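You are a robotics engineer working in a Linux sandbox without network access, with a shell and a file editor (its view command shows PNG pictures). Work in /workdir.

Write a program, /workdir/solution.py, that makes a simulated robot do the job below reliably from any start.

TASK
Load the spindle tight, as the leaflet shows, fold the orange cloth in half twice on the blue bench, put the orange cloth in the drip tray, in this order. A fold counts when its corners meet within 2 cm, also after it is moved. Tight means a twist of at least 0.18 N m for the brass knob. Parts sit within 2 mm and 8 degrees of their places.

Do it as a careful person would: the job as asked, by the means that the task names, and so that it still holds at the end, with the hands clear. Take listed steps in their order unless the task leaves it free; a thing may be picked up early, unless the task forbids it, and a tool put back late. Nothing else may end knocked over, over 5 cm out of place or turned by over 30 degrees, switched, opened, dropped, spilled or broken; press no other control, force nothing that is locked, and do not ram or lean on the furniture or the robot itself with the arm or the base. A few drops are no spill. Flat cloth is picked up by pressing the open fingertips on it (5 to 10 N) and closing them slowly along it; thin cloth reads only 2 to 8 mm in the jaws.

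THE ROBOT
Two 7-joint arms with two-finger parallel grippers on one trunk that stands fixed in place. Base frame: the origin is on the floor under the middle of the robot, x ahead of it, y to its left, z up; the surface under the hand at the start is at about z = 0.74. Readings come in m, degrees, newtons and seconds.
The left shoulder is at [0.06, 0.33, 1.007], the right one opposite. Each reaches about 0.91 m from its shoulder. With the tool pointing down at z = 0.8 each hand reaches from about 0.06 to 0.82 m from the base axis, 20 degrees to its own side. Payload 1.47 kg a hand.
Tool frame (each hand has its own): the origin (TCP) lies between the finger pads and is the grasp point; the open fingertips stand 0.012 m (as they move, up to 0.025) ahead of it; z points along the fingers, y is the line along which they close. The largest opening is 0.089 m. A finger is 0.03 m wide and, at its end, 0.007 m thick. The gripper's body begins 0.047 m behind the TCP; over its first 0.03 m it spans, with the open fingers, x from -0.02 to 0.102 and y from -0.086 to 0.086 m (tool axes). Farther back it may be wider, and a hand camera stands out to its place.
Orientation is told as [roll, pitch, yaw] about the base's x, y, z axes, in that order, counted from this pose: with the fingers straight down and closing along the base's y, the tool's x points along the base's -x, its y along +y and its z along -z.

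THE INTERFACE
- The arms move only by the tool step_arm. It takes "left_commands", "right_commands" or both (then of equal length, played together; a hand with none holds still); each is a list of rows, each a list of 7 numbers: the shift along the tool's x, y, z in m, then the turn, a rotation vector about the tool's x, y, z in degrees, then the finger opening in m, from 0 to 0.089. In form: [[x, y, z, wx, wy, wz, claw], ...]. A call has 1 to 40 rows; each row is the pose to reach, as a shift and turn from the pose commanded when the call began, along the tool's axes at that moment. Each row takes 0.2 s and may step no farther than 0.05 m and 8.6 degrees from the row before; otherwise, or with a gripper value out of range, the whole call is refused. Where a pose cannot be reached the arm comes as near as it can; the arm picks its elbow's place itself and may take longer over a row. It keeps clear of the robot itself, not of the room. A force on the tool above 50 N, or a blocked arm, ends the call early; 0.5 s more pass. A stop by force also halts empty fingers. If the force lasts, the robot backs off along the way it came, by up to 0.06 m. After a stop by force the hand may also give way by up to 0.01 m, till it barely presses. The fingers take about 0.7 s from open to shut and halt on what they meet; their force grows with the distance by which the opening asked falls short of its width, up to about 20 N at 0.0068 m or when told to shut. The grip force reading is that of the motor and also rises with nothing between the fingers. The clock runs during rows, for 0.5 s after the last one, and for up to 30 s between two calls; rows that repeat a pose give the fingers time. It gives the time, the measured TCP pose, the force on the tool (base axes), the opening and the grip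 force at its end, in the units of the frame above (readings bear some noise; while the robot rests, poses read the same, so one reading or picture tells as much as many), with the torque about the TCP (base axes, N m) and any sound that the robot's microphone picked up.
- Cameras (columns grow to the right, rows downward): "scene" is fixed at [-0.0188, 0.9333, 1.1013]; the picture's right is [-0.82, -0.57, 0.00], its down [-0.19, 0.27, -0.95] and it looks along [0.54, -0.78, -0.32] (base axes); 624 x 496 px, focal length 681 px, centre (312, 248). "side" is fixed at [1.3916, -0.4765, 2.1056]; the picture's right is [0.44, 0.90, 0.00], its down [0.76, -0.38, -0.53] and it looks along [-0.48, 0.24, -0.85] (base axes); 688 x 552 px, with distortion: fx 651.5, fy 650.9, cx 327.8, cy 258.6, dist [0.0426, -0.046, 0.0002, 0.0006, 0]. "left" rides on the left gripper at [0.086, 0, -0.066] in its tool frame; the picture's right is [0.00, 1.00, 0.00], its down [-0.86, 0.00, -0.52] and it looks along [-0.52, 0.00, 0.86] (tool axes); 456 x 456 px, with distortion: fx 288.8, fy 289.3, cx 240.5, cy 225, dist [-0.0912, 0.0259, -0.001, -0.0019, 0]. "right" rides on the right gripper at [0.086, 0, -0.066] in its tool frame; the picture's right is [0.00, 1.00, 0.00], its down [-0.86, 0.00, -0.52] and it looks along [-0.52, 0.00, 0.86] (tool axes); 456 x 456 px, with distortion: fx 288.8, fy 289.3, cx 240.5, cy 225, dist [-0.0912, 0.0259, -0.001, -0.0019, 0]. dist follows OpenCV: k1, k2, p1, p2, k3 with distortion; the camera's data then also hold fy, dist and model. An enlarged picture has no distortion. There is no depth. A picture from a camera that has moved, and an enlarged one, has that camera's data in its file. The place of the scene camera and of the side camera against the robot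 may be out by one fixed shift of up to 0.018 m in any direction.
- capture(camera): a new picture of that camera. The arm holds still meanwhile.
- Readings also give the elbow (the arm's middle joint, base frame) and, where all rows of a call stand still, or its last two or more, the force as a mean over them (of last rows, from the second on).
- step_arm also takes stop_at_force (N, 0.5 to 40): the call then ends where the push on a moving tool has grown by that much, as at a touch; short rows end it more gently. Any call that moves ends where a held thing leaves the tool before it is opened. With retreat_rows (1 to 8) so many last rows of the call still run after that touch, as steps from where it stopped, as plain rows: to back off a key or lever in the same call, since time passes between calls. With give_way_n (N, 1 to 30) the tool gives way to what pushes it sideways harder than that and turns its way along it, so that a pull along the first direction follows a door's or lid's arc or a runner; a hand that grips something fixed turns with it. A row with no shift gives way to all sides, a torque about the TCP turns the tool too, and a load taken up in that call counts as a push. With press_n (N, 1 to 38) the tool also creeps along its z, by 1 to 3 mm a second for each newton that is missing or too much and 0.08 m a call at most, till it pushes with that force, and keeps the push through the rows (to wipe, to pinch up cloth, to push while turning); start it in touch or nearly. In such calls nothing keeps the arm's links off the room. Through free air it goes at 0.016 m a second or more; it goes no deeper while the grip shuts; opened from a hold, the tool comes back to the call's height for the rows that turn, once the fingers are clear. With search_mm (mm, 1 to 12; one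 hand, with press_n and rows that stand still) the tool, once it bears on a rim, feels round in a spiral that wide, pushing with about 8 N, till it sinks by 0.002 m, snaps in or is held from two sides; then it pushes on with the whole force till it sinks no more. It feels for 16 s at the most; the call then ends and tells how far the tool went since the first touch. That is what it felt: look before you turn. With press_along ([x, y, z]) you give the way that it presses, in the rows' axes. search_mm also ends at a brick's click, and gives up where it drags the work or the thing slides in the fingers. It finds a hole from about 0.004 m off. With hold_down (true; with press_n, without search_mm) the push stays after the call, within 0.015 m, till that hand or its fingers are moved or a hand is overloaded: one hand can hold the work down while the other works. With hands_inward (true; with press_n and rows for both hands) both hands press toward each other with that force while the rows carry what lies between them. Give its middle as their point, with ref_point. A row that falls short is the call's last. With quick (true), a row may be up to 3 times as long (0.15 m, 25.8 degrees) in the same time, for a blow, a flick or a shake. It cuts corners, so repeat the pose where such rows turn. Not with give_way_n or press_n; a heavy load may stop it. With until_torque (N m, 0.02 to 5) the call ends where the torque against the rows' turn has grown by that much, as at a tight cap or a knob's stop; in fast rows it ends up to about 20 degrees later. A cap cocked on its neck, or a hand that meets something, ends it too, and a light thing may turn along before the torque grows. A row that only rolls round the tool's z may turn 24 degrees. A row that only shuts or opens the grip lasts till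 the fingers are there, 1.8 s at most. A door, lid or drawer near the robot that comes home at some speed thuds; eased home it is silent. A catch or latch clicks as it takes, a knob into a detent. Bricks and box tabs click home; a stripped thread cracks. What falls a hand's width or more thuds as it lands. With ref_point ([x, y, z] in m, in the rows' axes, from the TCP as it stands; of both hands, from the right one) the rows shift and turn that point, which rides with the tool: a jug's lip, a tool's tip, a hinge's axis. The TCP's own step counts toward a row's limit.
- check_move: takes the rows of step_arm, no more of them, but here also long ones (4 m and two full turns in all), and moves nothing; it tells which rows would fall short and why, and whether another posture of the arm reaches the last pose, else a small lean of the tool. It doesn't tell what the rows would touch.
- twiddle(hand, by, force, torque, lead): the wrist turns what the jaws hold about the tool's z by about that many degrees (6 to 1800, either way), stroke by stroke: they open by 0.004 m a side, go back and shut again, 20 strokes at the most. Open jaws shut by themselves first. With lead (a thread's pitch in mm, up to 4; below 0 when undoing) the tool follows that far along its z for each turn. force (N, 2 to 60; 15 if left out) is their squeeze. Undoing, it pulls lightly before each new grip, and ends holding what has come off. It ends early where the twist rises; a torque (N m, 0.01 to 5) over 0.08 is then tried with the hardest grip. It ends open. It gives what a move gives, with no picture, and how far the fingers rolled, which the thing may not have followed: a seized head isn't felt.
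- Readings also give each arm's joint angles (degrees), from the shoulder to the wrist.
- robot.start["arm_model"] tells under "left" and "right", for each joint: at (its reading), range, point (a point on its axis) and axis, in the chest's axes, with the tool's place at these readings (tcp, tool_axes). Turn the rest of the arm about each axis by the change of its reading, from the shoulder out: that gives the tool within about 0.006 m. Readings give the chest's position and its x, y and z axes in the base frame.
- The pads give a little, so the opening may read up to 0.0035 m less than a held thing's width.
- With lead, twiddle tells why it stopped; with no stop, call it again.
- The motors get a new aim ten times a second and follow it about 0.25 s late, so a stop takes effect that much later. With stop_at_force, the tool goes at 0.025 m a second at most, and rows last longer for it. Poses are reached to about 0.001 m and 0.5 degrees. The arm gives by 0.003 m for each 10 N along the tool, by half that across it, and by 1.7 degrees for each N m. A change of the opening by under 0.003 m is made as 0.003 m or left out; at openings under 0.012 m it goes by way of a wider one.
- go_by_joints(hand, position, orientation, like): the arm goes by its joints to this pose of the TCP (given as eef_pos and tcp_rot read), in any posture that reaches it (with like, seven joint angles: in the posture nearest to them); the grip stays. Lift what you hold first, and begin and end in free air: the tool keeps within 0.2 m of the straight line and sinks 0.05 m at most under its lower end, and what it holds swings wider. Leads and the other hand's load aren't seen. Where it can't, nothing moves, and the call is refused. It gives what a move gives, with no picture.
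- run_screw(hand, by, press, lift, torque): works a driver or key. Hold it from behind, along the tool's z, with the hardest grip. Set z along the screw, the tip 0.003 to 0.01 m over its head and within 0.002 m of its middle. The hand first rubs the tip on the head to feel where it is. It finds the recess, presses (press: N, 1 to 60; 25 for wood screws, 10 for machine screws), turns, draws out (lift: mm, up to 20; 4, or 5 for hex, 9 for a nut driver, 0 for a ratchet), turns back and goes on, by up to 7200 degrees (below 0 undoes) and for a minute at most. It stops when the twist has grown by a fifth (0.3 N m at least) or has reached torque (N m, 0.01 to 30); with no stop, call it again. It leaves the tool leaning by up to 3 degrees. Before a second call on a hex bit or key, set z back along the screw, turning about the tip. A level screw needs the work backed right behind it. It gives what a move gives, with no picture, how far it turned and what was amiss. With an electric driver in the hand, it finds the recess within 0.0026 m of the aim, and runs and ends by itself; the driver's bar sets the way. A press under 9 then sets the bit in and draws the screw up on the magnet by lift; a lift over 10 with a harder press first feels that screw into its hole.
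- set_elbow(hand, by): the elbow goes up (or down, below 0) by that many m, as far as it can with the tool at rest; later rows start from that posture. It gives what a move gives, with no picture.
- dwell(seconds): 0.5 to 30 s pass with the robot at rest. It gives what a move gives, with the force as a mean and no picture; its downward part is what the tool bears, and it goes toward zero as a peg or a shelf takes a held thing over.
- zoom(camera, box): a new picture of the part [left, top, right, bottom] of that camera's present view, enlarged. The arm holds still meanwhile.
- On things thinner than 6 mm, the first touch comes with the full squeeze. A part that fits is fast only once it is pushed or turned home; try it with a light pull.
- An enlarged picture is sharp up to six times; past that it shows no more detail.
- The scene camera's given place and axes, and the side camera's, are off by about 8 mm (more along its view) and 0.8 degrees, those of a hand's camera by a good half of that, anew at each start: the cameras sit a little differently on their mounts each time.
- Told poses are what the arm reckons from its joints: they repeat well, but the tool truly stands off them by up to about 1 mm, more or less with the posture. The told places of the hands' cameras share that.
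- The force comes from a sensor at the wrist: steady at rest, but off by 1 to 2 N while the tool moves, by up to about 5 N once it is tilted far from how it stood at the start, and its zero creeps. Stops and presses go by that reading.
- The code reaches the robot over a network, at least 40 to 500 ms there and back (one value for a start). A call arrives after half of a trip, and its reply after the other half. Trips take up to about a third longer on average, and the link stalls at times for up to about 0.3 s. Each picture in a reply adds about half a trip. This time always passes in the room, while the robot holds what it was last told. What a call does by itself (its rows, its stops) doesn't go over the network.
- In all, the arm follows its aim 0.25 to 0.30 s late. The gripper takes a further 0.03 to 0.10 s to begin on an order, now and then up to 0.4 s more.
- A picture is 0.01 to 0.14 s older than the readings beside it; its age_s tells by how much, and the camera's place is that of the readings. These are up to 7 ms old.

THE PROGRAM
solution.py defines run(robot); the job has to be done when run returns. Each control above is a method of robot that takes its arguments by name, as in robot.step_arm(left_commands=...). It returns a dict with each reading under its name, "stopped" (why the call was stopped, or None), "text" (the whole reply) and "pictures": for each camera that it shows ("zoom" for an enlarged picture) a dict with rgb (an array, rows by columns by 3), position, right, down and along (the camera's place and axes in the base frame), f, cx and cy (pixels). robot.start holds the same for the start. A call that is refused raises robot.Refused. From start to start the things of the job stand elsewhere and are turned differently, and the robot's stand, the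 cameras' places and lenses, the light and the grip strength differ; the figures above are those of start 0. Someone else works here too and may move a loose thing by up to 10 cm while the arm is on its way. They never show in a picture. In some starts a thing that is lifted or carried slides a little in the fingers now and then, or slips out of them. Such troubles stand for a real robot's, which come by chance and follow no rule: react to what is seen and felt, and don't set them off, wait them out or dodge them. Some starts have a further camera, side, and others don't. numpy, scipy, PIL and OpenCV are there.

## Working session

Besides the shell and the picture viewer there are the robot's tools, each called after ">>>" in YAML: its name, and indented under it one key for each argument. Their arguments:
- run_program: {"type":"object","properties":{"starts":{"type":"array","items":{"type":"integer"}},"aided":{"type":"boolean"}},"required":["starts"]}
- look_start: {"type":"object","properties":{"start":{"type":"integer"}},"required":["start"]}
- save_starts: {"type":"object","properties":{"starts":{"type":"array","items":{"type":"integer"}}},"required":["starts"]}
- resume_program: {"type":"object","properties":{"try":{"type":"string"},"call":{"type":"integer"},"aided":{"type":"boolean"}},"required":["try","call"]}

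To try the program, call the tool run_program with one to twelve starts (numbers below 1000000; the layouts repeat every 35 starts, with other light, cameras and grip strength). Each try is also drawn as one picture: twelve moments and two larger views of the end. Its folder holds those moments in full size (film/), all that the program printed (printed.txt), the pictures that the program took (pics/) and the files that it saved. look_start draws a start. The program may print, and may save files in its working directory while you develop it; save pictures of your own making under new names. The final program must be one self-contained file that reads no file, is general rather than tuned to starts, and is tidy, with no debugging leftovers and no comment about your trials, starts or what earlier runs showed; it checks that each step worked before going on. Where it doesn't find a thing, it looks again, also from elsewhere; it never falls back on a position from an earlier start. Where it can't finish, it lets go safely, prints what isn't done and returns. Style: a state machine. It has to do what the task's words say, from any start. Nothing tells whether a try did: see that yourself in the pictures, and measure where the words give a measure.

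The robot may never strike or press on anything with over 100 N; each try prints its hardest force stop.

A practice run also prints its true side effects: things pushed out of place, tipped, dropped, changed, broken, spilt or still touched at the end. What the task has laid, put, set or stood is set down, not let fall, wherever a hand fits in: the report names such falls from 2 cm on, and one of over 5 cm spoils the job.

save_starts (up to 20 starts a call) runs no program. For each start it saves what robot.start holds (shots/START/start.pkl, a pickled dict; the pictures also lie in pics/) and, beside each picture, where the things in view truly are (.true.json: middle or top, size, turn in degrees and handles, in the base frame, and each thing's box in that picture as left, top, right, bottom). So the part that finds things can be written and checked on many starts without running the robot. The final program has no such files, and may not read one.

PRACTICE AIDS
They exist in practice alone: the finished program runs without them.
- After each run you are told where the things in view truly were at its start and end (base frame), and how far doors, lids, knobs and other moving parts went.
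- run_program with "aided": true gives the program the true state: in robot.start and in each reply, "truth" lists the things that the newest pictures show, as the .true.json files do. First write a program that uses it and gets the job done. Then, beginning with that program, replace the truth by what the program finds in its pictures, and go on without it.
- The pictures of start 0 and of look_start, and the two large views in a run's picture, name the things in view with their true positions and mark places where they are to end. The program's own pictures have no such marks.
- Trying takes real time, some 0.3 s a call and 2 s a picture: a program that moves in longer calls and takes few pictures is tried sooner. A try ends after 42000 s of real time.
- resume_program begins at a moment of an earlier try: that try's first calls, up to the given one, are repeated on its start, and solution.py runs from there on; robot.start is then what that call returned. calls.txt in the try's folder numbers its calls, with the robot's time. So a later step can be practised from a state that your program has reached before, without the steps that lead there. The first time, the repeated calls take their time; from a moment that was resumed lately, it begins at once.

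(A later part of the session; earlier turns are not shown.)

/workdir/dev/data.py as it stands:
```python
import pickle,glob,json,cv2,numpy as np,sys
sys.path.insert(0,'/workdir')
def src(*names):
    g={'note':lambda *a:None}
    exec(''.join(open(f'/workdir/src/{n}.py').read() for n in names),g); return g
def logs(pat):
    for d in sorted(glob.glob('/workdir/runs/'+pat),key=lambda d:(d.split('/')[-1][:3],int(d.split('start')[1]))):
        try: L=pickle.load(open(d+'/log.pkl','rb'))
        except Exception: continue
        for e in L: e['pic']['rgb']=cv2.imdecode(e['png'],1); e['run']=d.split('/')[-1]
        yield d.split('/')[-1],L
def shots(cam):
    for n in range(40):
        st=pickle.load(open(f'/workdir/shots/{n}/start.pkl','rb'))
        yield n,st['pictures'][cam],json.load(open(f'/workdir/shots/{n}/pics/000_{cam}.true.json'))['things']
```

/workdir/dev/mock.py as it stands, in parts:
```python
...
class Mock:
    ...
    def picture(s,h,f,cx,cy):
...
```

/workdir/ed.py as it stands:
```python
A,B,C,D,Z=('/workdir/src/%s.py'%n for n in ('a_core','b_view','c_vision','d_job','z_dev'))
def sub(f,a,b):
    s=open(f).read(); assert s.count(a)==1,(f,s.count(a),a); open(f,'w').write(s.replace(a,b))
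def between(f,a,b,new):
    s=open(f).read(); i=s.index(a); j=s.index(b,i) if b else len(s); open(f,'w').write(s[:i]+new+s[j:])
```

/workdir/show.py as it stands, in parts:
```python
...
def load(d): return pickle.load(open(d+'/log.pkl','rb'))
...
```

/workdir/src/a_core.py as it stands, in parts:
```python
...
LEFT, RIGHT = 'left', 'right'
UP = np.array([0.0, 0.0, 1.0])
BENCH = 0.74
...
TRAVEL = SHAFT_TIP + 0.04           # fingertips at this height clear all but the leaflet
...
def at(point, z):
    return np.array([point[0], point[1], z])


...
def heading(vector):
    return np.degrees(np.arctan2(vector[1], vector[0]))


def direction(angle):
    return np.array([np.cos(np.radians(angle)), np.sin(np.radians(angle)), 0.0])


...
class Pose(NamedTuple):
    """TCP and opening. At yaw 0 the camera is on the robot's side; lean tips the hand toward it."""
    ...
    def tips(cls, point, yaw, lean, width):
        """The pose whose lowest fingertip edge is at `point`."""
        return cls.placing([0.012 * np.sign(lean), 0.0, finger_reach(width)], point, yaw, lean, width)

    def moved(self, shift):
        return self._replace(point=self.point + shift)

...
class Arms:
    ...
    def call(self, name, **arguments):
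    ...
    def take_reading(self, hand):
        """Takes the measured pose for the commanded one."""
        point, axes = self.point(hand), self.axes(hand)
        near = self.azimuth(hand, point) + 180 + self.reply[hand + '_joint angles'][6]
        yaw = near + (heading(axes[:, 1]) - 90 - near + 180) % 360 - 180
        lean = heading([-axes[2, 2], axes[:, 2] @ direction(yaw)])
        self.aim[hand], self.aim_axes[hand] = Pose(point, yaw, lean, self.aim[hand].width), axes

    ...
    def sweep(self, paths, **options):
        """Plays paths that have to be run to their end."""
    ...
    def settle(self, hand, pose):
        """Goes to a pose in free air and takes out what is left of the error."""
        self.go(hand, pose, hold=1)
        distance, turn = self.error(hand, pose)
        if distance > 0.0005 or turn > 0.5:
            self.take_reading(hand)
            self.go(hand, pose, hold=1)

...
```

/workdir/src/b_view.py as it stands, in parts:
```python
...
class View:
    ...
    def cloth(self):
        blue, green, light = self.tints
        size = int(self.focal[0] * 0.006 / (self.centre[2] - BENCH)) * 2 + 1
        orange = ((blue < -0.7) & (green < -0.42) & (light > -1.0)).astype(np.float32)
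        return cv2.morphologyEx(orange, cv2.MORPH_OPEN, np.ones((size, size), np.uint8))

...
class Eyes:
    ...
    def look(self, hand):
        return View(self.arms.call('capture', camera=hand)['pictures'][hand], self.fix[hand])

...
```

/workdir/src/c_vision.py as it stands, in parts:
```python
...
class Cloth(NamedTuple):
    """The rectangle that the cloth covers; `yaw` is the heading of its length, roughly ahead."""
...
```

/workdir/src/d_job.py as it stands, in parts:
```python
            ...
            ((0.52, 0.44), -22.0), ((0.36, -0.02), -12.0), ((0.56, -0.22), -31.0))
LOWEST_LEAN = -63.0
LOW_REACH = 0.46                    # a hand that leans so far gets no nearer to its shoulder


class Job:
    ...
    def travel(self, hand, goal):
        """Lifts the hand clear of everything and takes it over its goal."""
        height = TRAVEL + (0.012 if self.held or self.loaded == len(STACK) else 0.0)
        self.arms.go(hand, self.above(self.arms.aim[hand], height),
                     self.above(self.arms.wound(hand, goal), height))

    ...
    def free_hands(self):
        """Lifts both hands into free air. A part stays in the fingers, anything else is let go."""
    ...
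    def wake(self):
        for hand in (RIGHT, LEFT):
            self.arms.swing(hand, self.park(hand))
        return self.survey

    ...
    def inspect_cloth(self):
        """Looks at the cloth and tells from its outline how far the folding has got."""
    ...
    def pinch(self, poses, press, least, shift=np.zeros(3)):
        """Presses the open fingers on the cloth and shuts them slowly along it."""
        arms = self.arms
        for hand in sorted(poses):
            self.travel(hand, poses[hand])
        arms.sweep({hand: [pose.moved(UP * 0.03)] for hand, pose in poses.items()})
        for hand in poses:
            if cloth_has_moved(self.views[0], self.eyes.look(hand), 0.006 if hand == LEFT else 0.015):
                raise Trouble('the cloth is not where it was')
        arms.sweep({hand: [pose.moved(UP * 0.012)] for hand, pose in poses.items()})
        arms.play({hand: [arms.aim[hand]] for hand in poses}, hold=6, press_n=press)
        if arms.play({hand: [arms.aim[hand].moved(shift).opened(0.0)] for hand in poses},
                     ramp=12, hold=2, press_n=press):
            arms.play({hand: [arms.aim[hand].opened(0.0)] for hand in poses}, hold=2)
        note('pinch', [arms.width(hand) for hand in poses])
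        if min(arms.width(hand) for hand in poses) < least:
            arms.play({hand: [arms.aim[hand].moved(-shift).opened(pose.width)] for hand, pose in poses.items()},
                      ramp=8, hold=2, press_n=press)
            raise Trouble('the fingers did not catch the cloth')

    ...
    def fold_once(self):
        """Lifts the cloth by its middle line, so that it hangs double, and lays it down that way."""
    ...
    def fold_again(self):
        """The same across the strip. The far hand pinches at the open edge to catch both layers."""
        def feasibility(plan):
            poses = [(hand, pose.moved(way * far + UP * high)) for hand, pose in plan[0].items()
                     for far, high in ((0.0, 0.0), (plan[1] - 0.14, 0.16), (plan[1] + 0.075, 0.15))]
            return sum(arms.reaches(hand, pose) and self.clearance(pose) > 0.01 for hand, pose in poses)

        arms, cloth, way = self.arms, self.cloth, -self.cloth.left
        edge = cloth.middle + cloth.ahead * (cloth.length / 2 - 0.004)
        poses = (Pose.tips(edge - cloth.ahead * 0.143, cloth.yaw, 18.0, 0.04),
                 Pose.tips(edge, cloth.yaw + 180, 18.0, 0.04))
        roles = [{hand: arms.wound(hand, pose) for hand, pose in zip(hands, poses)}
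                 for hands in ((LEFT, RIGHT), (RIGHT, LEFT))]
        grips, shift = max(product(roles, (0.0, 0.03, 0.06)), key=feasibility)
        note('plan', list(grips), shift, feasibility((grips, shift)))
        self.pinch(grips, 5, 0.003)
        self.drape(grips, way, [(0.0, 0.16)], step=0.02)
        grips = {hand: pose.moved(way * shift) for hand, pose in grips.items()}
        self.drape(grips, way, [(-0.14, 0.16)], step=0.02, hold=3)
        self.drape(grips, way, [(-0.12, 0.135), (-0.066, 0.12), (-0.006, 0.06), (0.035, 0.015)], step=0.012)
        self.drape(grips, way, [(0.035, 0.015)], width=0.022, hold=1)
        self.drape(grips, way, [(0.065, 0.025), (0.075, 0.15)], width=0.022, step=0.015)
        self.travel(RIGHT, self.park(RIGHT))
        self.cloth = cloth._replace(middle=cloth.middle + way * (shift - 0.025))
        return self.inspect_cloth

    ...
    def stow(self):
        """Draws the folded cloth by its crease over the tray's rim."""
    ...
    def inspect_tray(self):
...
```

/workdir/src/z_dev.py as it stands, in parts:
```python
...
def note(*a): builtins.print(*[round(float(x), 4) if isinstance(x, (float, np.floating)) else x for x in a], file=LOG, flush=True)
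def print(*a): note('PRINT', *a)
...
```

>>> run_program:
  starts: [0,1,2,3,6,7,14,17,19,24,28,33]
  aided: true

```text
start 0: the program ran to its end; ended at 148 s after 50 calls; force stops 0; side effects: none; picture: runs/037_start0/film.png
truly, at the start (base frame, m): dipping spindle middle [0.558, 0.13, 0.795], turned -176.0 degrees; white spacer middle [0.641, 0.12, 0.747], turned -160.0 degrees; large stator middle [0.415, 0.253, 0.75], turned 59.0 degrees; white spacer middle [0.626, 0.206, 0.747], turned 55.0 degrees; medium stator middle [0.47, 0.134, 0.748], turned 82.0 degrees; white spacer middle [0.566, 0.404, 0.747], turned -103.0 degrees; small stator middle [0.426, 0.331, 0.747], turned -12.0 degrees; brass knob middle [0.355, 0.401, 0.751], turned -77.0 degrees; orange cloth middle [0.455, -0.135, 0.741], its own corners [[0.314, 0.017, 0.741], [0.299, -0.271, 0.741], [0.596, -0.287, 0.741], [0.608, -0.003, 0.741]], 100% lying open; blue bench top [0.6, -0.1, 0.74], turned -90.0 degrees; drip tray top [0.495, -0.453, 0.744], turned -82.0 degrees; leaflet middle [0.816, 0.261, 0.873], turned -89.0 degrees; drip tray middle [0.495, -0.453, 0.75], turned -82.0 degrees
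truly, at the end (base frame, m): dipping spindle middle [0.558, 0.13, 0.795], turned -176.0 degrees; white spacer middle [0.641, 0.12, 0.747], turned -160.0 degrees; large stator middle [0.415, 0.253, 0.75], turned 59.0 degrees; white spacer middle [0.626, 0.206, 0.747], turned 55.0 degrees; medium stator middle [0.47, 0.134, 0.748], turned 82.0 degrees; white spacer middle [0.566, 0.404, 0.747], turned -103.0 degrees; small stator middle [0.426, 0.331, 0.747], turned -12.0 degrees; brass knob middle [0.355, 0.401, 0.751], turned -77.0 degrees; orange cloth middle [0.463, -0.143, 0.745], its own corners [[0.521, -0.005, 0.741], [0.522, -0.268, 0.741], [0.521, -0.273, 0.742], [0.522, -0.014, 0.743]], 44% lying open; blue bench top [0.6, -0.1, 0.74], turned -90.0 degrees; drip tray top [0.495, -0.453, 0.744], turned -82.0 degrees; drip tray middle [0.495, -0.453, 0.75], turned -82.0 degrees

start 1: the program ran to its end; ended at 124 s after 30 calls; force stops 0; side effects: none; picture: runs/037_start1/film.png
truly, at the start (base frame, m): dipping spindle middle [0.522, 0.353, 0.795], turned 2.0 degrees; white spacer middle [0.336, 0.17, 0.747], turned -94.0 degrees; large stator middle [0.546, 0.117, 0.75], turned 91.0 degrees; white spacer middle [0.568, 0.232, 0.747], turned -135.0 degrees; medium stator middle [0.338, 0.302, 0.748], turned 107.0 degrees; white spacer middle [0.568, 0.186, 0.747], turned 140.0 degrees; small stator middle [0.482, 0.198, 0.747], turned -11.0 degrees; brass knob middle [0.38, 0.07, 0.751], turned -130.0 degrees; orange cloth middle [0.428, -0.146, 0.741], its own corners [[0.296, 0.014, 0.741], [0.265, -0.273, 0.741], [0.561, -0.305, 0.741], [0.588, -0.023, 0.741]], 100% lying open; blue bench top [0.55, -0.1, 0.74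], turned -90.0 degrees; drip tray top [0.444, -0.431, 0.744], turned -88.0 degrees; drip tray middle [0.444, -0.431, 0.75], turned -88.0 degrees
truly, at the end (base frame, m): dipping spindle middle [0.522, 0.353, 0.795], turned 2.0 degrees; white spacer middle [0.336, 0.17, 0.747], turned -94.0 degrees; large stator middle [0.546, 0.117, 0.75], turned 91.0 degrees; white spacer middle [0.568, 0.232, 0.747], turned -135.0 degrees; medium stator middle [0.338, 0.302, 0.748], turned 107.0 degrees; white spacer middle [0.568, 0.186, 0.747], turned 140.0 degrees; small stator middle [0.482, 0.198, 0.747], turned -11.0 degrees; brass knob middle [0.38, 0.07, 0.751], turned -130.0 degrees; orange cloth middle [0.44, -0.159, 0.742], its own corners [[0.521, -0.022, 0.741], [0.487, -0.31, 0.741], [0.491, -0.304, 0.742], [0.521, -0.031, 0.743]], 49% lying open; blue bench top [0.55, -0.1, 0.74], turned -90.0 degrees; drip tray middle [0.444, -0.431, 0.75], turned -88.0 degrees

start 2: the program ran to its end; ended at 162 s after 58 calls; force stops 0; side effects: none; picture: runs/037_start2/film.png
truly, at the start (base frame, m): dipping spindle middle [0.548, 0.15, 0.795], turned 102.0 degrees; white spacer middle [0.549, 0.277, 0.747], turned -178.0 degrees; large stator middle [0.662, 0.201, 0.75], turned -27.0 degrees; white spacer middle [0.702, 0.383, 0.747], turned 164.0 degrees; medium stator middle [0.458, 0.221, 0.748], turned -178.0 degrees; white spacer middle [0.545, 0.374, 0.747], turned 70.0 degrees; small stator middle [0.347, 0.154, 0.747], turned 149.0 degrees; brass knob middle [0.451, 0.156, 0.751], turned 81.0 degrees; orange cloth middle [0.573, -0.084, 0.741], its own corners [[0.421, 0.057, 0.741], [0.428, -0.232, 0.741], [0.725, -0.225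, 0.741], [0.716, 0.059, 0.741]], 100% lying open; blue bench top [0.65, -0.05, 0.74], turned -90.0 degrees; drip tray top [0.621, -0.349, 0.744], turned -91.0 degrees; leaflet middle [0.862, 0.226, 0.873], turned -92.0 degrees; drip tray middle [0.621, -0.349, 0.75], turned -91.0 degrees
truly, at the end (base frame, m): dipping spindle middle [0.548, 0.15, 0.795], turned 102.0 degrees; white spacer middle [0.549, 0.277, 0.747], turned -178.0 degrees; large stator middle [0.662, 0.201, 0.75], turned -27.0 degrees; white spacer middle [0.702, 0.383, 0.747], turned 164.0 degrees; medium stator middle [0.458, 0.221, 0.748], turned -178.0 degrees; white spacer middle [0.545, 0.374, 0.747], turned 70.0 degrees; small stator middle [0.347, 0.154, 0.747], turned 149.0 degrees; brass knob middle [0.451, 0.156, 0.751], turned 81.0 degrees; orange cloth middle [0.489, -0.098, 0.745], its own corners [[0.548, 0.037, 0.741], [0.546, -0.233, 0.741], [0.547, -0.228, 0.743], [0.55, 0.03, 0.743]], 43% lying open; blue bench top [0.65, -0.05, 0.74], turned -90.0 degrees; drip tray top [0.621, -0.348, 0.744], turned -92.0 degrees; drip tray middle [0.621, -0.348, 0.75], turned -92.0 degrees; leaflet middle [0.862, 0.226, 0.873], turned -92.0 degrees

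start 3: the program ran to its end; ended at 75 s after 25 calls; force stops 0; side effects: none; picture: runs/037_start3/film.png
truly, at the start (base frame, m): dipping spindle middle [0.623, 0.326, 0.795], turned 17.0 degrees; white spacer middle [0.523, 0.258, 0.747], turned 48.0 degrees; large stator middle [0.515, 0.104, 0.75], turned -142.0 degrees; white spacer middle [0.349, 0.195, 0.747], turned 46.0 degrees; medium stator middle [0.409, 0.251, 0.748], turned 1.0 degrees; white spacer middle [0.414, 0.085, 0.747], turned 76.0 degrees; small stator middle [0.57, 0.214, 0.747], turned 6.0 degrees; brass knob middle [0.467, 0.399, 0.751], turned 154.0 degrees; orange cloth middle [0.488, -0.132, 0.741], its own corners [[0.328, 0.0, 0.741], [0.351, -0.287, 0.741], [0.648, -0.264, 0.741], [0.622, 0.018, 0.741]], 100% lying open; blue bench top [0.6, -0.1, 0.74], turned -90.0 degrees; drip tray top [0.526, -0.445, 0.744], turned -99.0 degrees; leaflet middle [0.791, 0.192, 0.873], turned -90.0 degrees; drip tray middle [0.526, -0.445, 0.75], turned -99.0 degrees
truly, at the end (base frame, m): dipping spindle middle [0.623, 0.326, 0.795], turned 17.0 degrees; white spacer middle [0.523, 0.258, 0.747], turned 48.0 degrees; large stator middle [0.515, 0.104, 0.75], turned -142.0 degrees; white spacer middle [0.349, 0.195, 0.747], turned 46.0 degrees; medium stator middle [0.409, 0.251, 0.748], turned 1.0 degrees; white spacer middle [0.414, 0.085, 0.747], turned 76.0 degrees; small stator middle [0.57, 0.214, 0.747], turned 6.0 degrees; brass knob middle [0.467, 0.399, 0.751], turned 154.0 degrees; orange cloth middle [0.466, -0.135, 0.742], its own corners [[0.522, 0.018, 0.741], [0.545, -0.275, 0.741], [0.546, -0.275, 0.743], [0.523, 0.011, 0.743]], 51%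 lying open; blue bench top [0.6, -0.1, 0.74], turned -90.0 degrees; drip tray top [0.526, -0.445, 0.744], turned -99.0 degrees; drip tray middle [0.526, -0.445, 0.75], turned -99.0 degrees

start 6: the program ran to its end; ended at 149 s after 57 calls; force stops 0; side effects: none; picture: runs/037_start6/film.png
truly, at the start (base frame, m): dipping spindle middle [0.567, 0.241, 0.795], turned -108.0 degrees; white spacer middle [0.503, 0.314, 0.747], turned -100.0 degrees; large stator middle [0.381, 0.223, 0.75], turned 113.0 degrees; white spacer middle [0.552, 0.124, 0.747], turned 135.0 degrees; medium stator middle [0.253, 0.236, 0.748], turned 24.0 degrees; white spacer middle [0.386, 0.381, 0.747], turned 119.0 degrees; small stator middle [0.315, 0.12, 0.747], turned -103.0 degrees; brass knob middle [0.239, 0.103, 0.751], turned -131.0 degrees; orange cloth middle [0.42, -0.07, 0.741], its own corners [[0.285, 0.087, 0.741], [0.259, -0.2, 0.741], [0.555, -0.228, 0.741], [0.578, 0.056, 0.741]], 100% lying open; blue bench top [0.55, -0.05, 0.74], turned -90.0 degrees; drip tray top [0.507, -0.365, 0.744], turned -86.0 degrees; drip tray middle [0.507, -0.365, 0.75], turned -86.0 degrees; leaflet middle [0.754, 0.255, 0.873], turned -97.0 degrees
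truly, at the end (base frame, m): dipping spindle middle [0.567, 0.241, 0.795], turned -108.0 degrees; white spacer middle [0.503, 0.314, 0.747], turned -100.0 degrees; large stator middle [0.381, 0.223, 0.75], turned 113.0 degrees; white spacer middle [0.552, 0.124, 0.747], turned 135.0 degrees; medium stator middle [0.253, 0.236, 0.748], turned 24.0 degrees; white spacer middle [0.386, 0.381, 0.747], turned 119.0 degrees; small stator middle [0.315, 0.12, 0.747], turned -103.0 degrees; brass knob middle [0.239, 0.103, 0.751], turned -131.0 degrees; orange cloth middle [0.446, -0.062, 0.744], its own corners [[0.5, 0.084, 0.741], [0.519, -0.192, 0.741], [0.524, -0.196, 0.742], [0.504, 0.066, 0.742]], 48% lying open; blue bench top [0.55, -0.05, 0.74], turned -90.0 degrees; drip tray top [0.507, -0.365, 0.744], turned -86.0 degrees; leaflet middle [0.754, 0.255, 0.873], turned -97.0 degrees; drip tray middle [0.507, -0.365, 0.75], turned -86.0 degrees

start 7: the program ran to its end; ended at 134 s after 44 calls; force stops 0; side effects: dip cloth is still touched; picture: runs/037_start7/film.png
truly, at the start (base frame, m): dipping spindle middle [0.499, 0.163, 0.795], turned -7.0 degrees; white spacer middle [0.421, 0.426, 0.747], turned -90.0 degrees; large stator middle [0.613, 0.157, 0.75], turned -47.0 degrees; white spacer middle [0.367, 0.436, 0.747], turned -107.0 degrees; medium stator middle [0.432, 0.353, 0.748], turned 52.0 degrees; white spacer middle [0.553, 0.239, 0.747], turned -25.0 degrees; small stator middle [0.504, 0.276, 0.747], turned -84.0 degrees; brass knob middle [0.339, 0.141, 0.751], turned -92.0 degrees; orange cloth middle [0.542, -0.066, 0.741], its own corners [[0.383, 0.067, 0.741], [0.404, -0.221, 0.741], [0.701, -0.199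, 0.741], [0.677, 0.083, 0.741]], 100% lying open; blue bench top [0.65, -0.05, 0.74], turned -90.0 degrees; drip tray top [0.496, -0.378, 0.744], turned -91.0 degrees; drip tray middle [0.496, -0.378, 0.75], turned -91.0 degrees; leaflet middle [0.818, 0.284, 0.873], turned -86.0 degrees
truly, at the end (base frame, m): dipping spindle middle [0.499, 0.163, 0.795], turned -7.0 degrees; white spacer middle [0.421, 0.426, 0.747], turned -90.0 degrees; large stator middle [0.613, 0.157, 0.75], turned -47.0 degrees; white spacer middle [0.367, 0.436, 0.747], turned -107.0 degrees; medium stator middle [0.432, 0.353, 0.748], turned 52.0 degrees; white spacer middle [0.553, 0.239, 0.747], turned -25.0 degrees; small stator middle [0.504, 0.276, 0.747], turned -84.0 degrees; brass knob middle [0.339, 0.141, 0.751], turned -92.0 degrees; orange cloth middle [0.445, -0.069, 0.743], its own corners [[0.509, 0.071, 0.741], [0.518, -0.202, 0.741], [0.517, -0.204, 0.742], [0.509, 0.059, 0.743]], 46% lying open; blue bench top [0.65, -0.05, 0.74], turned -90.0 degrees; drip tray top [0.496, -0.378, 0.744], turned -91.0 degrees; drip tray middle [0.496, -0.378, 0.75], turned -91.0 degrees

start 14: the program ran to its end; ended at 106 s after 30 calls; force stops 0; side effects: none; picture: runs/037_start14/film.png
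truly, at the start (base frame, m): dipping spindle middle [0.687, 0.16, 0.795], turned 4.0 degrees; white spacer middle [0.594, 0.436, 0.747], turned 8.0 degrees; large stator middle [0.479, 0.262, 0.75], turned 66.0 degrees; white spacer middle [0.413, 0.431, 0.747], turned 104.0 degrees; medium stator middle [0.531, 0.488, 0.748], turned -76.0 degrees; white spacer middle [0.414, 0.18, 0.747], turned -118.0 degrees; small stator middle [0.515, 0.144, 0.747], turned -37.0 degrees; brass knob middle [0.6, 0.197, 0.751], turned 2.0 degrees; orange cloth middle [0.545, -0.091, 0.741], its own corners [[0.395, 0.052, 0.741], [0.398, -0.237, 0.741], [0.695, -0.234, 0.741], [0.69, 0.05, 0.741]], 100% lying open; blue bench top [0.65, -0.05, 0.74], turned -90.0 degrees; drip tray top [0.53, -0.412, 0.744], turned -91.0 degrees; drip tray middle [0.53, -0.412, 0.75], turned -91.0 degrees
truly, at the end (base frame, m): dipping spindle middle [0.687, 0.16, 0.795], turned 4.0 degrees; white spacer middle [0.594, 0.436, 0.747], turned 8.0 degrees; large stator middle [0.479, 0.262, 0.75], turned 66.0 degrees; white spacer middle [0.413, 0.431, 0.747], turned 104.0 degrees; medium stator middle [0.531, 0.488, 0.748], turned -76.0 degrees; white spacer middle [0.414, 0.18, 0.747], turned -118.0 degrees; small stator middle [0.515, 0.144, 0.747], turned -37.0 degrees; brass knob middle [0.6, 0.197, 0.751], turned 2.0 degrees; orange cloth middle [0.461, -0.102, 0.742], its own corners [[0.527, 0.041, 0.741], [0.532, -0.237, 0.741], [0.531, -0.238, 0.743], [0.528, 0.034, 0.743]], 49% lying open; blue bench top [0.65, -0.05, 0.74], turned -90.0 degrees; drip tray top [0.53, -0.412, 0.744], turned -91.0 degrees; drip tray middle [0.53, -0.412, 0.75], turned -91.0 degrees

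start 17: the program ran to its end; ended at 87 s after 30 calls; force stops 0; side effects: none; picture: runs/037_start17/film.png
truly, at the start (base frame, m): dipping spindle middle [0.519, 0.294, 0.795], turned -88.0 degrees; white spacer middle [0.462, 0.075, 0.747], turned -61.0 degrees; large stator middle [0.433, 0.187, 0.75], turned 111.0 degrees; white spacer middle [0.454, 0.119, 0.747], turned -148.0 degrees; medium stator middle [0.579, 0.168, 0.748], turned 136.0 degrees; white spacer middle [0.569, 0.079, 0.747], turned 19.0 degrees; small stator middle [0.368, 0.433, 0.747], turned -110.0 degrees; brass knob middle [0.64, 0.361, 0.751], turned 78.0 degrees; orange cloth middle [0.551, -0.1, 0.741], its own corners [[0.393, 0.034, 0.741], [0.412, -0.254, 0.741], [0.709, -0.235, 0.741], [0.688, 0.048, 0.741]], 100% lying open; blue bench top [0.65, -0.1, 0.74], turned -90.0 degrees; drip tray top [0.479, -0.386, 0.744], turned -85.0 degrees; drip tray middle [0.479, -0.386, 0.75], turned -85.0 degrees
truly, at the end (base frame, m): dipping spindle middle [0.519, 0.294, 0.795], turned -88.0 degrees; white spacer middle [0.462, 0.075, 0.747], turned -61.0 degrees; large stator middle [0.433, 0.187, 0.75], turned 111.0 degrees; white spacer middle [0.454, 0.119, 0.747], turned -148.0 degrees; medium stator middle [0.579, 0.168, 0.748], turned 136.0 degrees; white spacer middle [0.569, 0.079, 0.747], turned 19.0 degrees; small stator middle [0.368, 0.433, 0.747], turned -110.0 degrees; brass knob middle [0.64, 0.361, 0.751], turned 78.0 degrees; orange cloth middle [0.463, -0.118, 0.742], its own corners [[0.523, 0.03, 0.741], [0.536, -0.257, 0.741], [0.536, -0.256, 0.743], [0.522, 0.024, 0.743]], 49% lying open; blue bench top [0.65, -0.1, 0.74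], turned -90.0 degrees; drip tray top [0.479, -0.386, 0.744], turned -85.0 degrees; drip tray middle [0.479, -0.386, 0.75], turned -85.0 degrees; leaflet middle [0.841, 0.126, 0.873], turned -83.0 degrees

start 19: the program ran to its end; ended at 128 s after 44 calls; force stops 0; side effects: none; picture: runs/037_start19/film.png
truly, at the start (base frame, m): dipping spindle middle [0.552, 0.344, 0.795], turned -31.0 degrees; white spacer middle [0.428, 0.45, 0.747], turned -173.0 degrees; large stator middle [0.554, 0.221, 0.75], turned 4.0 degrees; white spacer middle [0.427, 0.33, 0.747], turned 79.0 degrees; medium stator middle [0.512, 0.14, 0.748], turned 178.0 degrees; white spacer middle [0.399, 0.29, 0.747], turned 179.0 degrees; small stator middle [0.394, 0.194, 0.747], turned -18.0 degrees; brass knob middle [0.39, 0.139, 0.751], turned 68.0 degrees; orange cloth middle [0.556, -0.073, 0.741], its own corners [[0.41, 0.074, 0.741], [0.405, -0.215, 0.741], [0.703, -0.22, 0.741], [0.704, 0.064, 0.741]], 100% lying open; blue bench top [0.65, -0.05, 0.74], turned -90.0 degrees; drip tray top [0.507, -0.403, 0.744], turned -87.0 degrees
truly, at the end (base frame, m): dipping spindle middle [0.552, 0.344, 0.795], turned -31.0 degrees; white spacer middle [0.428, 0.45, 0.747], turned -173.0 degrees; large stator middle [0.554, 0.221, 0.75], turned 4.0 degrees; white spacer middle [0.427, 0.33, 0.747], turned 79.0 degrees; medium stator middle [0.512, 0.14, 0.748], turned 178.0 degrees; white spacer middle [0.399, 0.29, 0.747], turned 179.0 degrees; small stator middle [0.394, 0.194, 0.747], turned -18.0 degrees; brass knob middle [0.39, 0.139, 0.751], turned 68.0 degrees; orange cloth middle [0.471, -0.083, 0.744], its own corners [[0.549,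 0.045, 0.741], [0.534, -0.217, 0.741], [0.535, -0.217, 0.743], [0.545, 0.041, 0.743]], 47% lying open; blue bench top [0.65, -0.05, 0.74], turned -90.0 degrees; drip tray top [0.507, -0.403, 0.744], turned -87.0 degrees; drip tray middle [0.507, -0.403, 0.75], turned -87.0 degrees

start 24: the program ran to its end; ended at 138 s after 44 calls; force stops 0; side effects: dip cloth is still touched; picture: runs/037_start24/film.png
truly, at the start (base frame, m): dipping spindle middle [0.473, 0.109, 0.795], turned -118.0 degrees; white spacer middle [0.291, 0.091, 0.747], turned -8.0 degrees; large stator middle [0.664, 0.128, 0.75], turned -68.0 degrees; white spacer middle [0.317, 0.217, 0.747], turned -147.0 degrees; medium stator middle [0.448, 0.332, 0.748], turned -47.0 degrees; white spacer middle [0.345, 0.254, 0.747], turned -73.0 degrees; small stator middle [0.379, 0.08, 0.747], turned 151.0 degrees; brass knob middle [0.514, 0.189, 0.751], turned -75.0 degrees; orange cloth middle [0.464, -0.135, 0.741], its own corners [[0.326, 0.02, 0.741], [0.306, -0.268, 0.741], [0.603, -0.29, 0.741], [0.619, -0.006, 0.741]], 100% lying open; blue bench top [0.6, -0.1, 0.74], turned -90.0 degrees; drip tray top [0.523, -0.498, 0.744], turned -100.0 degrees; leaflet middle [0.828, 0.178, 0.873], turned -90.0 degrees
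truly, at the end (base frame, m): dipping spindle middle [0.473, 0.109, 0.795], turned -118.0 degrees; white spacer middle [0.291, 0.091, 0.747], turned -8.0 degrees; large stator middle [0.664, 0.128, 0.75], turned -68.0 degrees; white spacer middle [0.317, 0.217, 0.747], turned -147.0 degrees; medium stator middle [0.448, 0.332, 0.748], turned -47.0 degrees; white spacer middle [0.345, 0.254, 0.747], turned -73.0 degrees; small stator middle [0.379, 0.08, 0.747], turned 151.0 degrees; brass knob middle [0.514, 0.189, 0.751], turned -75.0 degrees; orange cloth middle [0.453, -0.13, 0.744], its own corners [[0.526, 0.014, 0.741], [0.497, -0.277, 0.741], [0.494, -0.279, 0.742], [0.535, -0.023, 0.743]], 47% lying open; blue bench top [0.6, -0.1, 0.74], turned -90.0 degrees; drip tray top [0.523, -0.498, 0.744], turned -100.0 degrees; drip tray middle [0.523, -0.498, 0.75], turned -100.0 degrees

start 28: the program ran to its end; ended at 160 s after 57 calls; force stops 0; side effects: none; picture: runs/037_start28/film.png
truly, at the start (base frame, m): dipping spindle middle [0.468, 0.16, 0.795], turned -137.0 degrees; white spacer middle [0.455, 0.373, 0.747], turned -92.0 degrees; large stator middle [0.364, 0.342, 0.75], turned -133.0 degrees; white spacer middle [0.391, 0.241, 0.747], turned 40.0 degrees; medium stator middle [0.563, 0.316, 0.748], turned -68.0 degrees; white spacer middle [0.253, 0.128, 0.747], turned 50.0 degrees; small stator middle [0.566, 0.452, 0.747], turned -155.0 degrees; brass knob middle [0.27, 0.24, 0.751], turned -23.0 degrees; orange cloth middle [0.426, -0.094, 0.741], its own corners [[0.264, 0.036, 0.741], [0.291, -0.251, 0.741], [0.588, -0.224, 0.741], [0.558, 0.058, 0.741]], 100% lying open; blue bench top [0.55, -0.05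, 0.74], turned -90.0 degrees; drip tray top [0.461, -0.418, 0.744], turned -124.0 degrees; leaflet middle [0.719, 0.277, 0.873], turned -87.0 degrees; drip tray middle [0.461, -0.418, 0.75], turned -124.0 degrees
truly, at the end (base frame, m): dipping spindle middle [0.468, 0.16, 0.795], turned -137.0 degrees; white spacer middle [0.455, 0.373, 0.747], turned -92.0 degrees; large stator middle [0.364, 0.342, 0.75], turned -133.0 degrees; white spacer middle [0.391, 0.241, 0.747], turned 40.0 degrees; medium stator middle [0.563, 0.316, 0.748], turned -68.0 degrees; white spacer middle [0.253, 0.128, 0.747], turned 50.0 degrees; small stator middle [0.566, 0.452, 0.747], turned -155.0 degrees; brass knob middle [0.27, 0.24, 0.751], turned -23.0 degrees; orange cloth middle [0.455, -0.118, 0.744], its own corners [[0.527, 0.017, 0.741], [0.518, -0.263, 0.741], [0.518, -0.259, 0.743], [0.523, 0.018, 0.742]], 47% lying open; blue bench top [0.55, -0.05, 0.74], turned -90.0 degrees; drip tray top [0.461, -0.418, 0.744], turned -124.0 degrees; leaflet middle [0.719, 0.277, 0.873], turned -87.0 degrees; drip tray middle [0.461, -0.418, 0.75], turned -124.0 degrees

start 33: the program ran to its end; ended at 69 s after 23 calls; force stops 0; side effects: none; picture: runs/037_start33/film.png
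truly, at the start (base frame, m): dipping spindle middle [0.535, 0.353, 0.795], turned 107.0 degrees; white spacer middle [0.399, 0.38, 0.747], turned 149.0 degrees; large stator middle [0.541, 0.251, 0.75], turned 124.0 degrees; white spacer middle [0.258, 0.32, 0.747], turned -22.0 degrees; medium stator middle [0.312, 0.308, 0.748], turned -92.0 degrees; white spacer middle [0.563, 0.179, 0.747], turned -107.0 degrees; small stator middle [0.31, 0.148, 0.747], turned 68.0 degrees; brass knob middle [0.372, 0.291, 0.751], turned 34.0 degrees; orange cloth middle [0.443, -0.077, 0.741], its own corners [[0.295, 0.069, 0.741], [0.293, -0.22, 0.741], [0.591, -0.222, 0.741], [0.59, 0.062, 0.741]], 98% lying open; blue bench top [0.55, -0.05, 0.74], turned -90.0 degrees; drip tray top [0.387, -0.427, 0.744], turned -94.0 degrees; leaflet middle [0.73, 0.255, 0.873], turned -93.0 degrees
truly, at the end (base frame, m): dipping spindle middle [0.535, 0.353, 0.795], turned 107.0 degrees; white spacer middle [0.399, 0.38, 0.747], turned 149.0 degrees; large stator middle [0.541, 0.251, 0.75], turned 124.0 degrees; white spacer middle [0.258, 0.32, 0.747], turned -22.0 degrees; medium stator middle [0.312, 0.308, 0.748], turned -92.0 degrees; white spacer middle [0.563, 0.179, 0.747], turned -107.0 degrees; small stator middle [0.31, 0.148, 0.747], turned 68.0 degrees; brass knob middle [0.372, 0.291, 0.751], turned 34.0 degrees; orange cloth middle [0.465, -0.077, 0.742], its own corners [[0.537, 0.069, 0.741], [0.531, -0.226, 0.741], [0.531, -0.225, 0.743], [0.537, 0.062, 0.743]], 52% lying open; blue bench top [0.55, -0.05, 0.74], turned -90.0 degrees; drip tray top [0.387, -0.427, 0.744], turned -94.0 degrees; drip tray middle [0.387, -0.427, 0.75], turned -94.0 degrees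; leaflet middle [0.73, 0.255, 0.873], turned -93.0 degrees
```

```bash
cd /workdir; for d in runs/037_*; do echo "$(basename $d | cut -c5-): $(grep -v '^\[\|^seats\|^pinch' $d/dbg.txt | tail -3 | tr '\n' ' ' | cut -c1-230)"; done
```

```text
start0:   File "solution.py", line 282, in sweep     raise Trouble(f'the {hand} arm fell short') <run_path>.Trouble: the left arm fell short 
start1:   File "solution.py", line 282, in sweep     raise Trouble(f'the {hand} arm fell short') <run_path>.Trouble: the left arm fell short 
start14:   File "solution.py", line 282, in sweep     raise Trouble(f'the {hand} arm fell short') <run_path>.Trouble: the left arm fell short 
start17:   File "solution.py", line 282, in sweep     raise Trouble(f'the {hand} arm fell short') <run_path>.Trouble: the left arm fell short 
start19:   File "solution.py", line 282, in sweep     raise Trouble(f'the {hand} arm fell short') <run_path>.Trouble: the left arm fell short 
start2:   ! 46 stopped in row 5 (left hand): the held thing left the tool; the commanded pose is now the measured one RES flat 4.8/5.1 31,32 | ridge 3.2/4.8 54,57 | base 3.2/2.9 15,16 | hard 0.0/2.6 2,15 | deep 3.2/2.9 12,12 
start24:   File "solution.py", line 282, in sweep     raise Trouble(f'the {hand} arm fell short') <run_path>.Trouble: the left arm fell short 
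start28: RES deep 3.9/3.2 34,35 | wide 10.3/10.8 32,42 | flat 3.7/6.4 16,12 | ridge 3.7/0.0 -12,-11 | base 4.4/3.9 17,13 
start3:   File "solution.py", line 282, in sweep     raise Trouble(f'the {hand} arm fell short') <run_path>.Trouble: the left arm fell short 
start33:   File "solution.py", line 282, in sweep     raise Trouble(f'the {hand} arm fell short') <run_path>.Trouble: the right arm fell short 
start6: RES wide 6.7/11.5 48,47 | flat 4.0/5.3 11,21 | ridge 3.2/10.5 25,28 | base 4.4/4.0 11,15 | hard 4.0/2.3 0,19 
start7:   File "solution.py", line 282, in sweep     raise Trouble(f'the {hand} arm fell short') <run_path>.Trouble: the right arm fell short 
```

```bash
cd /workdir && for s in 0 1 3 33 7; do tail -n 3 runs/037_start$s/trace.txt | sed 's/step_arm//; s/, /,/g' | cut -c1-130; echo; done; grep -h "press_n" runs/037_*/trace.txt | wc -l
```

```text
49 146.2  r 12 {'press_n': 10} [0.5061,-0.2453,0.7646] [-0.2,-17.3,-179.9] [1.0,-0.4,9.8] 0.0425 2.0 [3,28,7,114,0,55,10] 
50 147.6  l 1  [0.3837,-0.2425,0.7881] [-0.3,-18.1,0.4] [0.2,-0.2,-0.1] 0.0401 0.2 [48,46,22,86,-43,50,-89] 
50 147.6  r 1  [0.5071,-0.2447,0.7909] [-0.2,-18.0,-179.9] [0.4,0.1,-0.1] 0.0389 0.0 [3,25,7,113,0,60,10] 

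29 122.3  r 12 {'press_n': 10} [0.4966,-0.2186,0.767] [-0.2,-17.5,172.7] [0.3,-0.6,9.4] 0.0408 1.1 [4,26,8,116,3,54,17] 
30 123.5  l 1  [0.3651,-0.1984,0.7885] [-0.1,-18.0,-7.5] [0.1,-0.1,-0.3] 0.04 0.0 [45,37,22,102,-44,41,-93] 
30 123.5  r 1  [0.4968,-0.2198,0.7916] [-0.1,-18.0,172.7] [0.0,-0.5,-0.7] 0.0396 0.0 [4,24,8,115,3,58,17] 

23 73.4  r 1  [0.5262,-0.1325,0.7871] [-0.1,-0.2,-176.3] [-0.1,0.0,0.0] 0.0396 0.0 [9,23,14,120,-9,38,26] 
25 75.1  l 4  [0.4001,-0.1985,0.7706] [0.0,-17.9,4.5] [0.2,0.2,-0.1] 0.04 0.1 [44,43,21,94,-44,46,-85] 
25 75.1  r 4  [0.5279,-0.1923,0.7892] [-0.1,-17.8,-175.7] [-0.3,-0.2,-0.3] 0.0496 0.0 [2,31,14,105,-4,63,14] 

22 67.2  r 12 {'press_n': 10} [0.5302,-0.0784,0.7665] [-0.4,0.5,178.8] [-0.5,-0.4,11.1] 0.0376 0.8 [14,30,14,114,-11,37,37] 
23 68.5  l 1  [0.3948,-0.0743,0.7903] [0.0,-18.1,-1.2] [0.0,0.1,-0.2] 0.0384 0.2 [37,22,16,124,-43,30,-93] 
23 68.5  r 1  [0.5256,-0.0815,0.7861] [-0.1,0.2,178.7] [0.0,0.1,-0.1] 0.0395 0.1 [14,26,15,115,-10,40,36] 

42 131.1  r 1  [0.5038,-0.0134,0.7898] [-0.2,-18.0,-179.6] [-0.3,0.1,0.5] 0.0384 0.1 [19,39,16,92,-1,65,33] 
44 134.1  l 6  [0.3762,-0.1706,0.7727] [0.1,-18.3,1.8] [0.4,0.5,-0.1] 0.0395 0.1 [43,36,21,104,-46,41,-84] 
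44 134.1  r 6  [0.5007,-0.1705,0.7709] [0.0,-18.2,-178.5] [-0.3,-0.2,0.2] 0.0384 0.0 [6,30,13,110,-1,58,18] 

270
```

```bash
cd /workdir/dev && cat > t11.py <<'E'
from t1 import *
import re,collections
names=['base','hard','deep','wide','flat','ridge']; R=collections.defaultdict(list)
for name,L in logs('037*'):
    s=int(name.split('start')[1])
    T=[t for f in glob.glob(f'/workdir/shots/{s}/pics/000_*.true.json') for t in json.load(open(f))['things'] if t['name']=='orange cloth'][0]
    k0=int(abs(np.array(T['own_corners']).mean(0)[0])*4000)
    P=[(e,np.array([t for t in e['truth'] if t['name']=='orange cloth'][0]['own_corners'])) for e in L if any(t['name']=='orange cloth' for t in e['truth'])]
    for k in range(len(P)//2):
        (e0,C),(e,C2)=P[2*k],P[2*k+1]; D,D2=(np.linalg.norm(c[:,None]-c,axis=2) for c in (C,C2))
        R[names[(k0+k)%6]].append(f"{'*' if not k else ''}{e['read']['left_gripper_width']*1000:.1f}/{e['read']['right_gripper_width']*1000:.1f}:{(D-D2)[0,1]*1000:.0f},{(D-D2)[2,3]*1000:.0f}")
for k,v in R.items(): print(k,' '.join(v))
E
python3 t11.py
```

```text
ridge *3.6/5.3:60,62 3.2/4.8:54,57 3.2/10.5:25,28 *4.2/12.9:48,48 *3.1/4.8:54,60 3.7/0.0:-12,-11
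base 1.7/2.9:12,19 *5.6/2.3:26,29 3.2/2.9:15,16 4.4/4.0:11,15 4.6/5.3:19,19 *3.6/2.4:33,33 *3.6/3.9:31,30 3.1/4.5:25,28 4.4/3.9:17,13
hard 0.0/3.6:13,14 4.4/2.3:21,27 0.0/2.6:2,15 4.0/2.3:0,19 3.0/4.6:18,21 3.6/4.4:30,31 4.5/4.5:26,26 *3.9/5.5:31,30 5.6/2.8:-9,16
deep 4.8/2.4:19,19 3.2/2.9:12,12 3.7/5.3:41,44 *3.9/3.2:34,35
flat *4.8/5.1:31,32 *4.0/5.2:33,32 4.0/5.3:11,21 3.9/4.4:16,17 3.7/6.4:16,12 *3.6/5.5:32,33
wide *6.7/11.5:48,47 4.8/2.8:21,30 10.3/10.8:32,42
```

```bash
cd /workdir && ./tr 037_start33 17 23; echo; ./tr 037_start3 20 25 | grep " l "; echo;  ./tr 037_start1 25 30 | grep " l "
```

```text
17 49.0  r 13  [0.5273,-0.0818,0.9226] [0.0,0.2,178.8] [0.2,0.1,-0.1] 0.0395 0.1 [12,14,18,108,-5,59,33] 
18 51.4  l 5  [0.3945,-0.0754,0.7744] [0.0,-18.0,-1.2] [-0.1,-0.1,-0.2] 0.0395 0.0 [39,24,14,123,-45,28,-91] 
18 51.4  r 5  [0.5272,-0.0804,0.7725] [0.1,0.0,178.8] [0.1,0.0,0.0] 0.0395 0.0 [14,28,14,114,-11,38,37] 
19 53.4  l 7 {'press_n': 10} [0.3986,-0.077,0.7678] [-0.3,-18.1,-1.1] [-1.8,1.0,10.0] 0.0405 1.5 [39,26,14,122,-46,28,-90] 
19 53.4  r 7 {'press_n': 10} [0.5291,-0.0789,0.7665] [0.0,0.3,178.8] [-1.8,-1.0,9.7] 0.0401 0.8 [15,30,14,114,-12,38,37] 
20 59.1  l 14 {'press_n': 10} [0.4003,-0.0773,0.7682] [-0.1,-18.4,-1.4] [-0.1,-0.6,9.0] 0.0036 28.2 [39,26,14,122,-46,28,-90] 
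20 59.1  r 14 {'press_n': 10} [0.5302,-0.0783,0.7674] [-0.3,0.6,178.9] [-0.4,0.3,10.0] 0.0055 22.5 [15,29,14,114,-12,37,37] 
22 67.2  l 12 {'press_n': 10} [0.4003,-0.0771,0.7665] [-0.4,-18.1,-1.0] [-0.8,1.5,10.6] 0.0401 1.3 [39,26,14,122,-46,27,-90] 
22 67.2  r 12 {'press_n': 10} [0.5302,-0.0784,0.7665] [-0.4,0.5,178.8] [-0.5,-0.4,11.1] 0.0376 0.8 [14,30,14,114,-11,37,37] 
23 68.5  l 1  [0.3948,-0.0743,0.7903] [0.0,-18.1,-1.2] [0.0,0.1,-0.2] 0.0384 0.2 [37,22,16,124,-43,30,-93] 
23 68.5  r 1  [0.5256,-0.0815,0.7861] [-0.1,0.2,178.7] [0.0,0.1,-0.1] 0.0395 0.1 [14,26,15,115,-10,40,36] 

20 64.3  l 14 {'press_n': 10} [0.4007,-0.14,0.7672] [-0.5,-18.1,3.8] [0.5,1.1,10.1] 0.004 23.2 [40,35,20,108,-46,38,-84] 
22 72.5  l 12 {'press_n': 10} [0.4016,-0.1402,0.7644] [-0.5,-18.2,3.6] [-0.9,1.5,11.3] 0.042 2.4 [40,35,20,108,-47,37,-84] 
23 73.4  l 1  [0.3952,-0.1366,0.7892] [-0.1,-18.0,3.6] [0.2,-0.1,0.1] 0.04 0.1 [39,32,22,110,-44,40,-86] 
25 75.1  l 4  [0.4001,-0.1985,0.7706] [0.0,-17.9,4.5] [0.2,0.2,-0.1] 0.04 0.1 [44,43,21,94,-44,46,-85] 

25 106.0  l 3  [0.3649,-0.2016,0.775] [0.1,-18.0,-7.4] [-0.1,-0.1,-0.2] 0.04 0.0 [46,39,21,101,-45,40,-92] 
26 108.1  l 7 {'press_n': 10} [0.3696,-0.2045,0.7681] [-0.3,-18.1,-7.3] [-1.3,1.3,9.7] 0.0404 1.4 [46,40,20,100,-46,39,-92] 
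27 117.9  l 14 {'press_n': 10} [0.3705,-0.205,0.7689] [-0.6,-18.0,-7.4] [-0.6,0.2,10.4] 0.0044 19.9 [46,40,20,100,-46,39,-92] 
29 122.3  l 12 {'press_n': 10} [0.371,-0.2049,0.7668] [-0.1,-18.1,-7.5] [-0.6,1.3,10.5] 0.0412 1.8 [46,40,20,100,-46,40,-92] 
30 123.5  l 1  [0.3651,-0.1984,0.7885] [-0.1,-18.0,-7.5] [0.1,-0.1,-0.3] 0.04 0.0 [45,37,22,102,-44,41,-93] 
```

```bash
cd /workdir && python3 - <<'E'
from ed import *
sub(D,"""            self.travel(hand, poses[hand])
        arms.sweep({hand: [pose.moved(UP * 0.03)] for hand, pose in poses.items()})
        for hand in poses:
""","""            self.travel(hand, poses[hand])
        for hand, pose in poses.items():
            arms.settle(hand, pose.moved(UP * 0.03))
""")
sub(D,"""        edge = cloth.middle + cloth.ahead * (cloth.length / 2 - 0.004)
        poses = (Pose.tips(edge - cloth.ahead * 0.143, cloth.yaw, 18.0, 0.04),
                 Pose.tips(edge, cloth.yaw + 180, 18.0, 0.04))
""","""        edge = cloth.middle + cloth.ahead * cloth.length / 2
        poses = (Pose.tips(edge - cloth.ahead * 0.147, cloth.yaw, 18.0, 0.04),
                 Pose.tips(edge - cloth.ahead * FAR, cloth.yaw + 180, 0.0, 0.04))
""")
sub(D,"self.pinch(grips, 5, 0.003)","self.pinch(grips, PRESS, 0.003)")
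sub(D,"LOWEST_LEAN = -63.0\n","LOWEST_LEAN = -63.0\nFAR, PRESS = 0.010, 9\n")
sub(D,"""        height = TRAVEL + (0.012 if""","""        self.arms.take_reading(hand)
        height = TRAVEL + (0.012 if""")
E
cat > src/s_pinch.py <<'E'
def true_strip(job):
    r = job.arms.call('capture', camera='scene'); T = [t for t in r['truth'] if t['name'] == 'orange cloth']
    if not T: T = [t for t in job.eyes.look(RIGHT).picture['truth'] if t['name'] == 'orange cloth']
    return np.array(T[0]['own_corners'])
def START(job):
    arms = job.arms; job.wake(); job.tight = True; job.loaded = 7; G = globals()
    C = np.array([t for t in arms.robot.start['truth'] if t['name'] == 'orange cloth'][0]['own_corners'])
    yaw = (heading(C[2] + C[3] - C[0] - C[1]) + 45) % 90 - 45
    job.cloth = Cloth(at(C.mean(0), BENCH), yaw, 0.298, 0.294); k0 = int(round(abs(C.mean(0)[0]) * 4000))
    G['cloth_has_moved'] = lambda *a: False; look = job.eyes.look; job.eyes.look = lambda h: None; job.views = [None]
    job.fold_once(); job.eyes.look = look
    G['FAR'], G['PRESS'] = [(0.005, 9), (0.010, 9), (0.016, 9), (0.010, 6)][k0 % 4]; note('SET', FAR, PRESS)
    for k in range(3):
        job.eyes.look = look; C = true_strip(job); job.eyes.look = lambda h: None
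        a, b = C[np.argsort(C[:, 1])[[0, 1]]].mean(0), C[np.argsort(C[:, 1])[[2, 3]]].mean(0); yaw = heading(b - a) - 90
        job.cloth = Cloth(at(C.mean(0), BENCH) - direction(yaw) * 0.070, yaw, 0.15, 0.299)
        try: job.fold_again(); break
        except Trouble as t: note(t); job.free_hands()
    job.eyes.look = look; job.folds = 2
    if job.inspect_cloth().__name__ == 'stow': job.stow(); job.inspect_tray()
E
./bld a_core b_view c_vision d_job z_dev s_pinch; cd dev; python3 - <<'E'
from t1 import *
r={}
for s in range(35):
    T=[t for f in glob.glob(f'/workdir/shots/{s}/pics/000_*.true.json') for t in json.load(open(f))['things'] if t['name']=='orange cloth'][0]
    r.setdefault(int(round(abs(np.array(T['own_corners']).mean(0)[0])*4000))%4,[]).append(s)
print(r)
E
```

```text
{1: [0, 3, 6, 7, 8, 9, 11, 12, 13, 27, 28, 32, 33], 2: [1, 2, 4, 14, 17, 19, 21, 22, 23, 24, 26, 30], 3: [5, 10, 20, 29, 34], 0: [15, 16, 18, 25, 31]}
```

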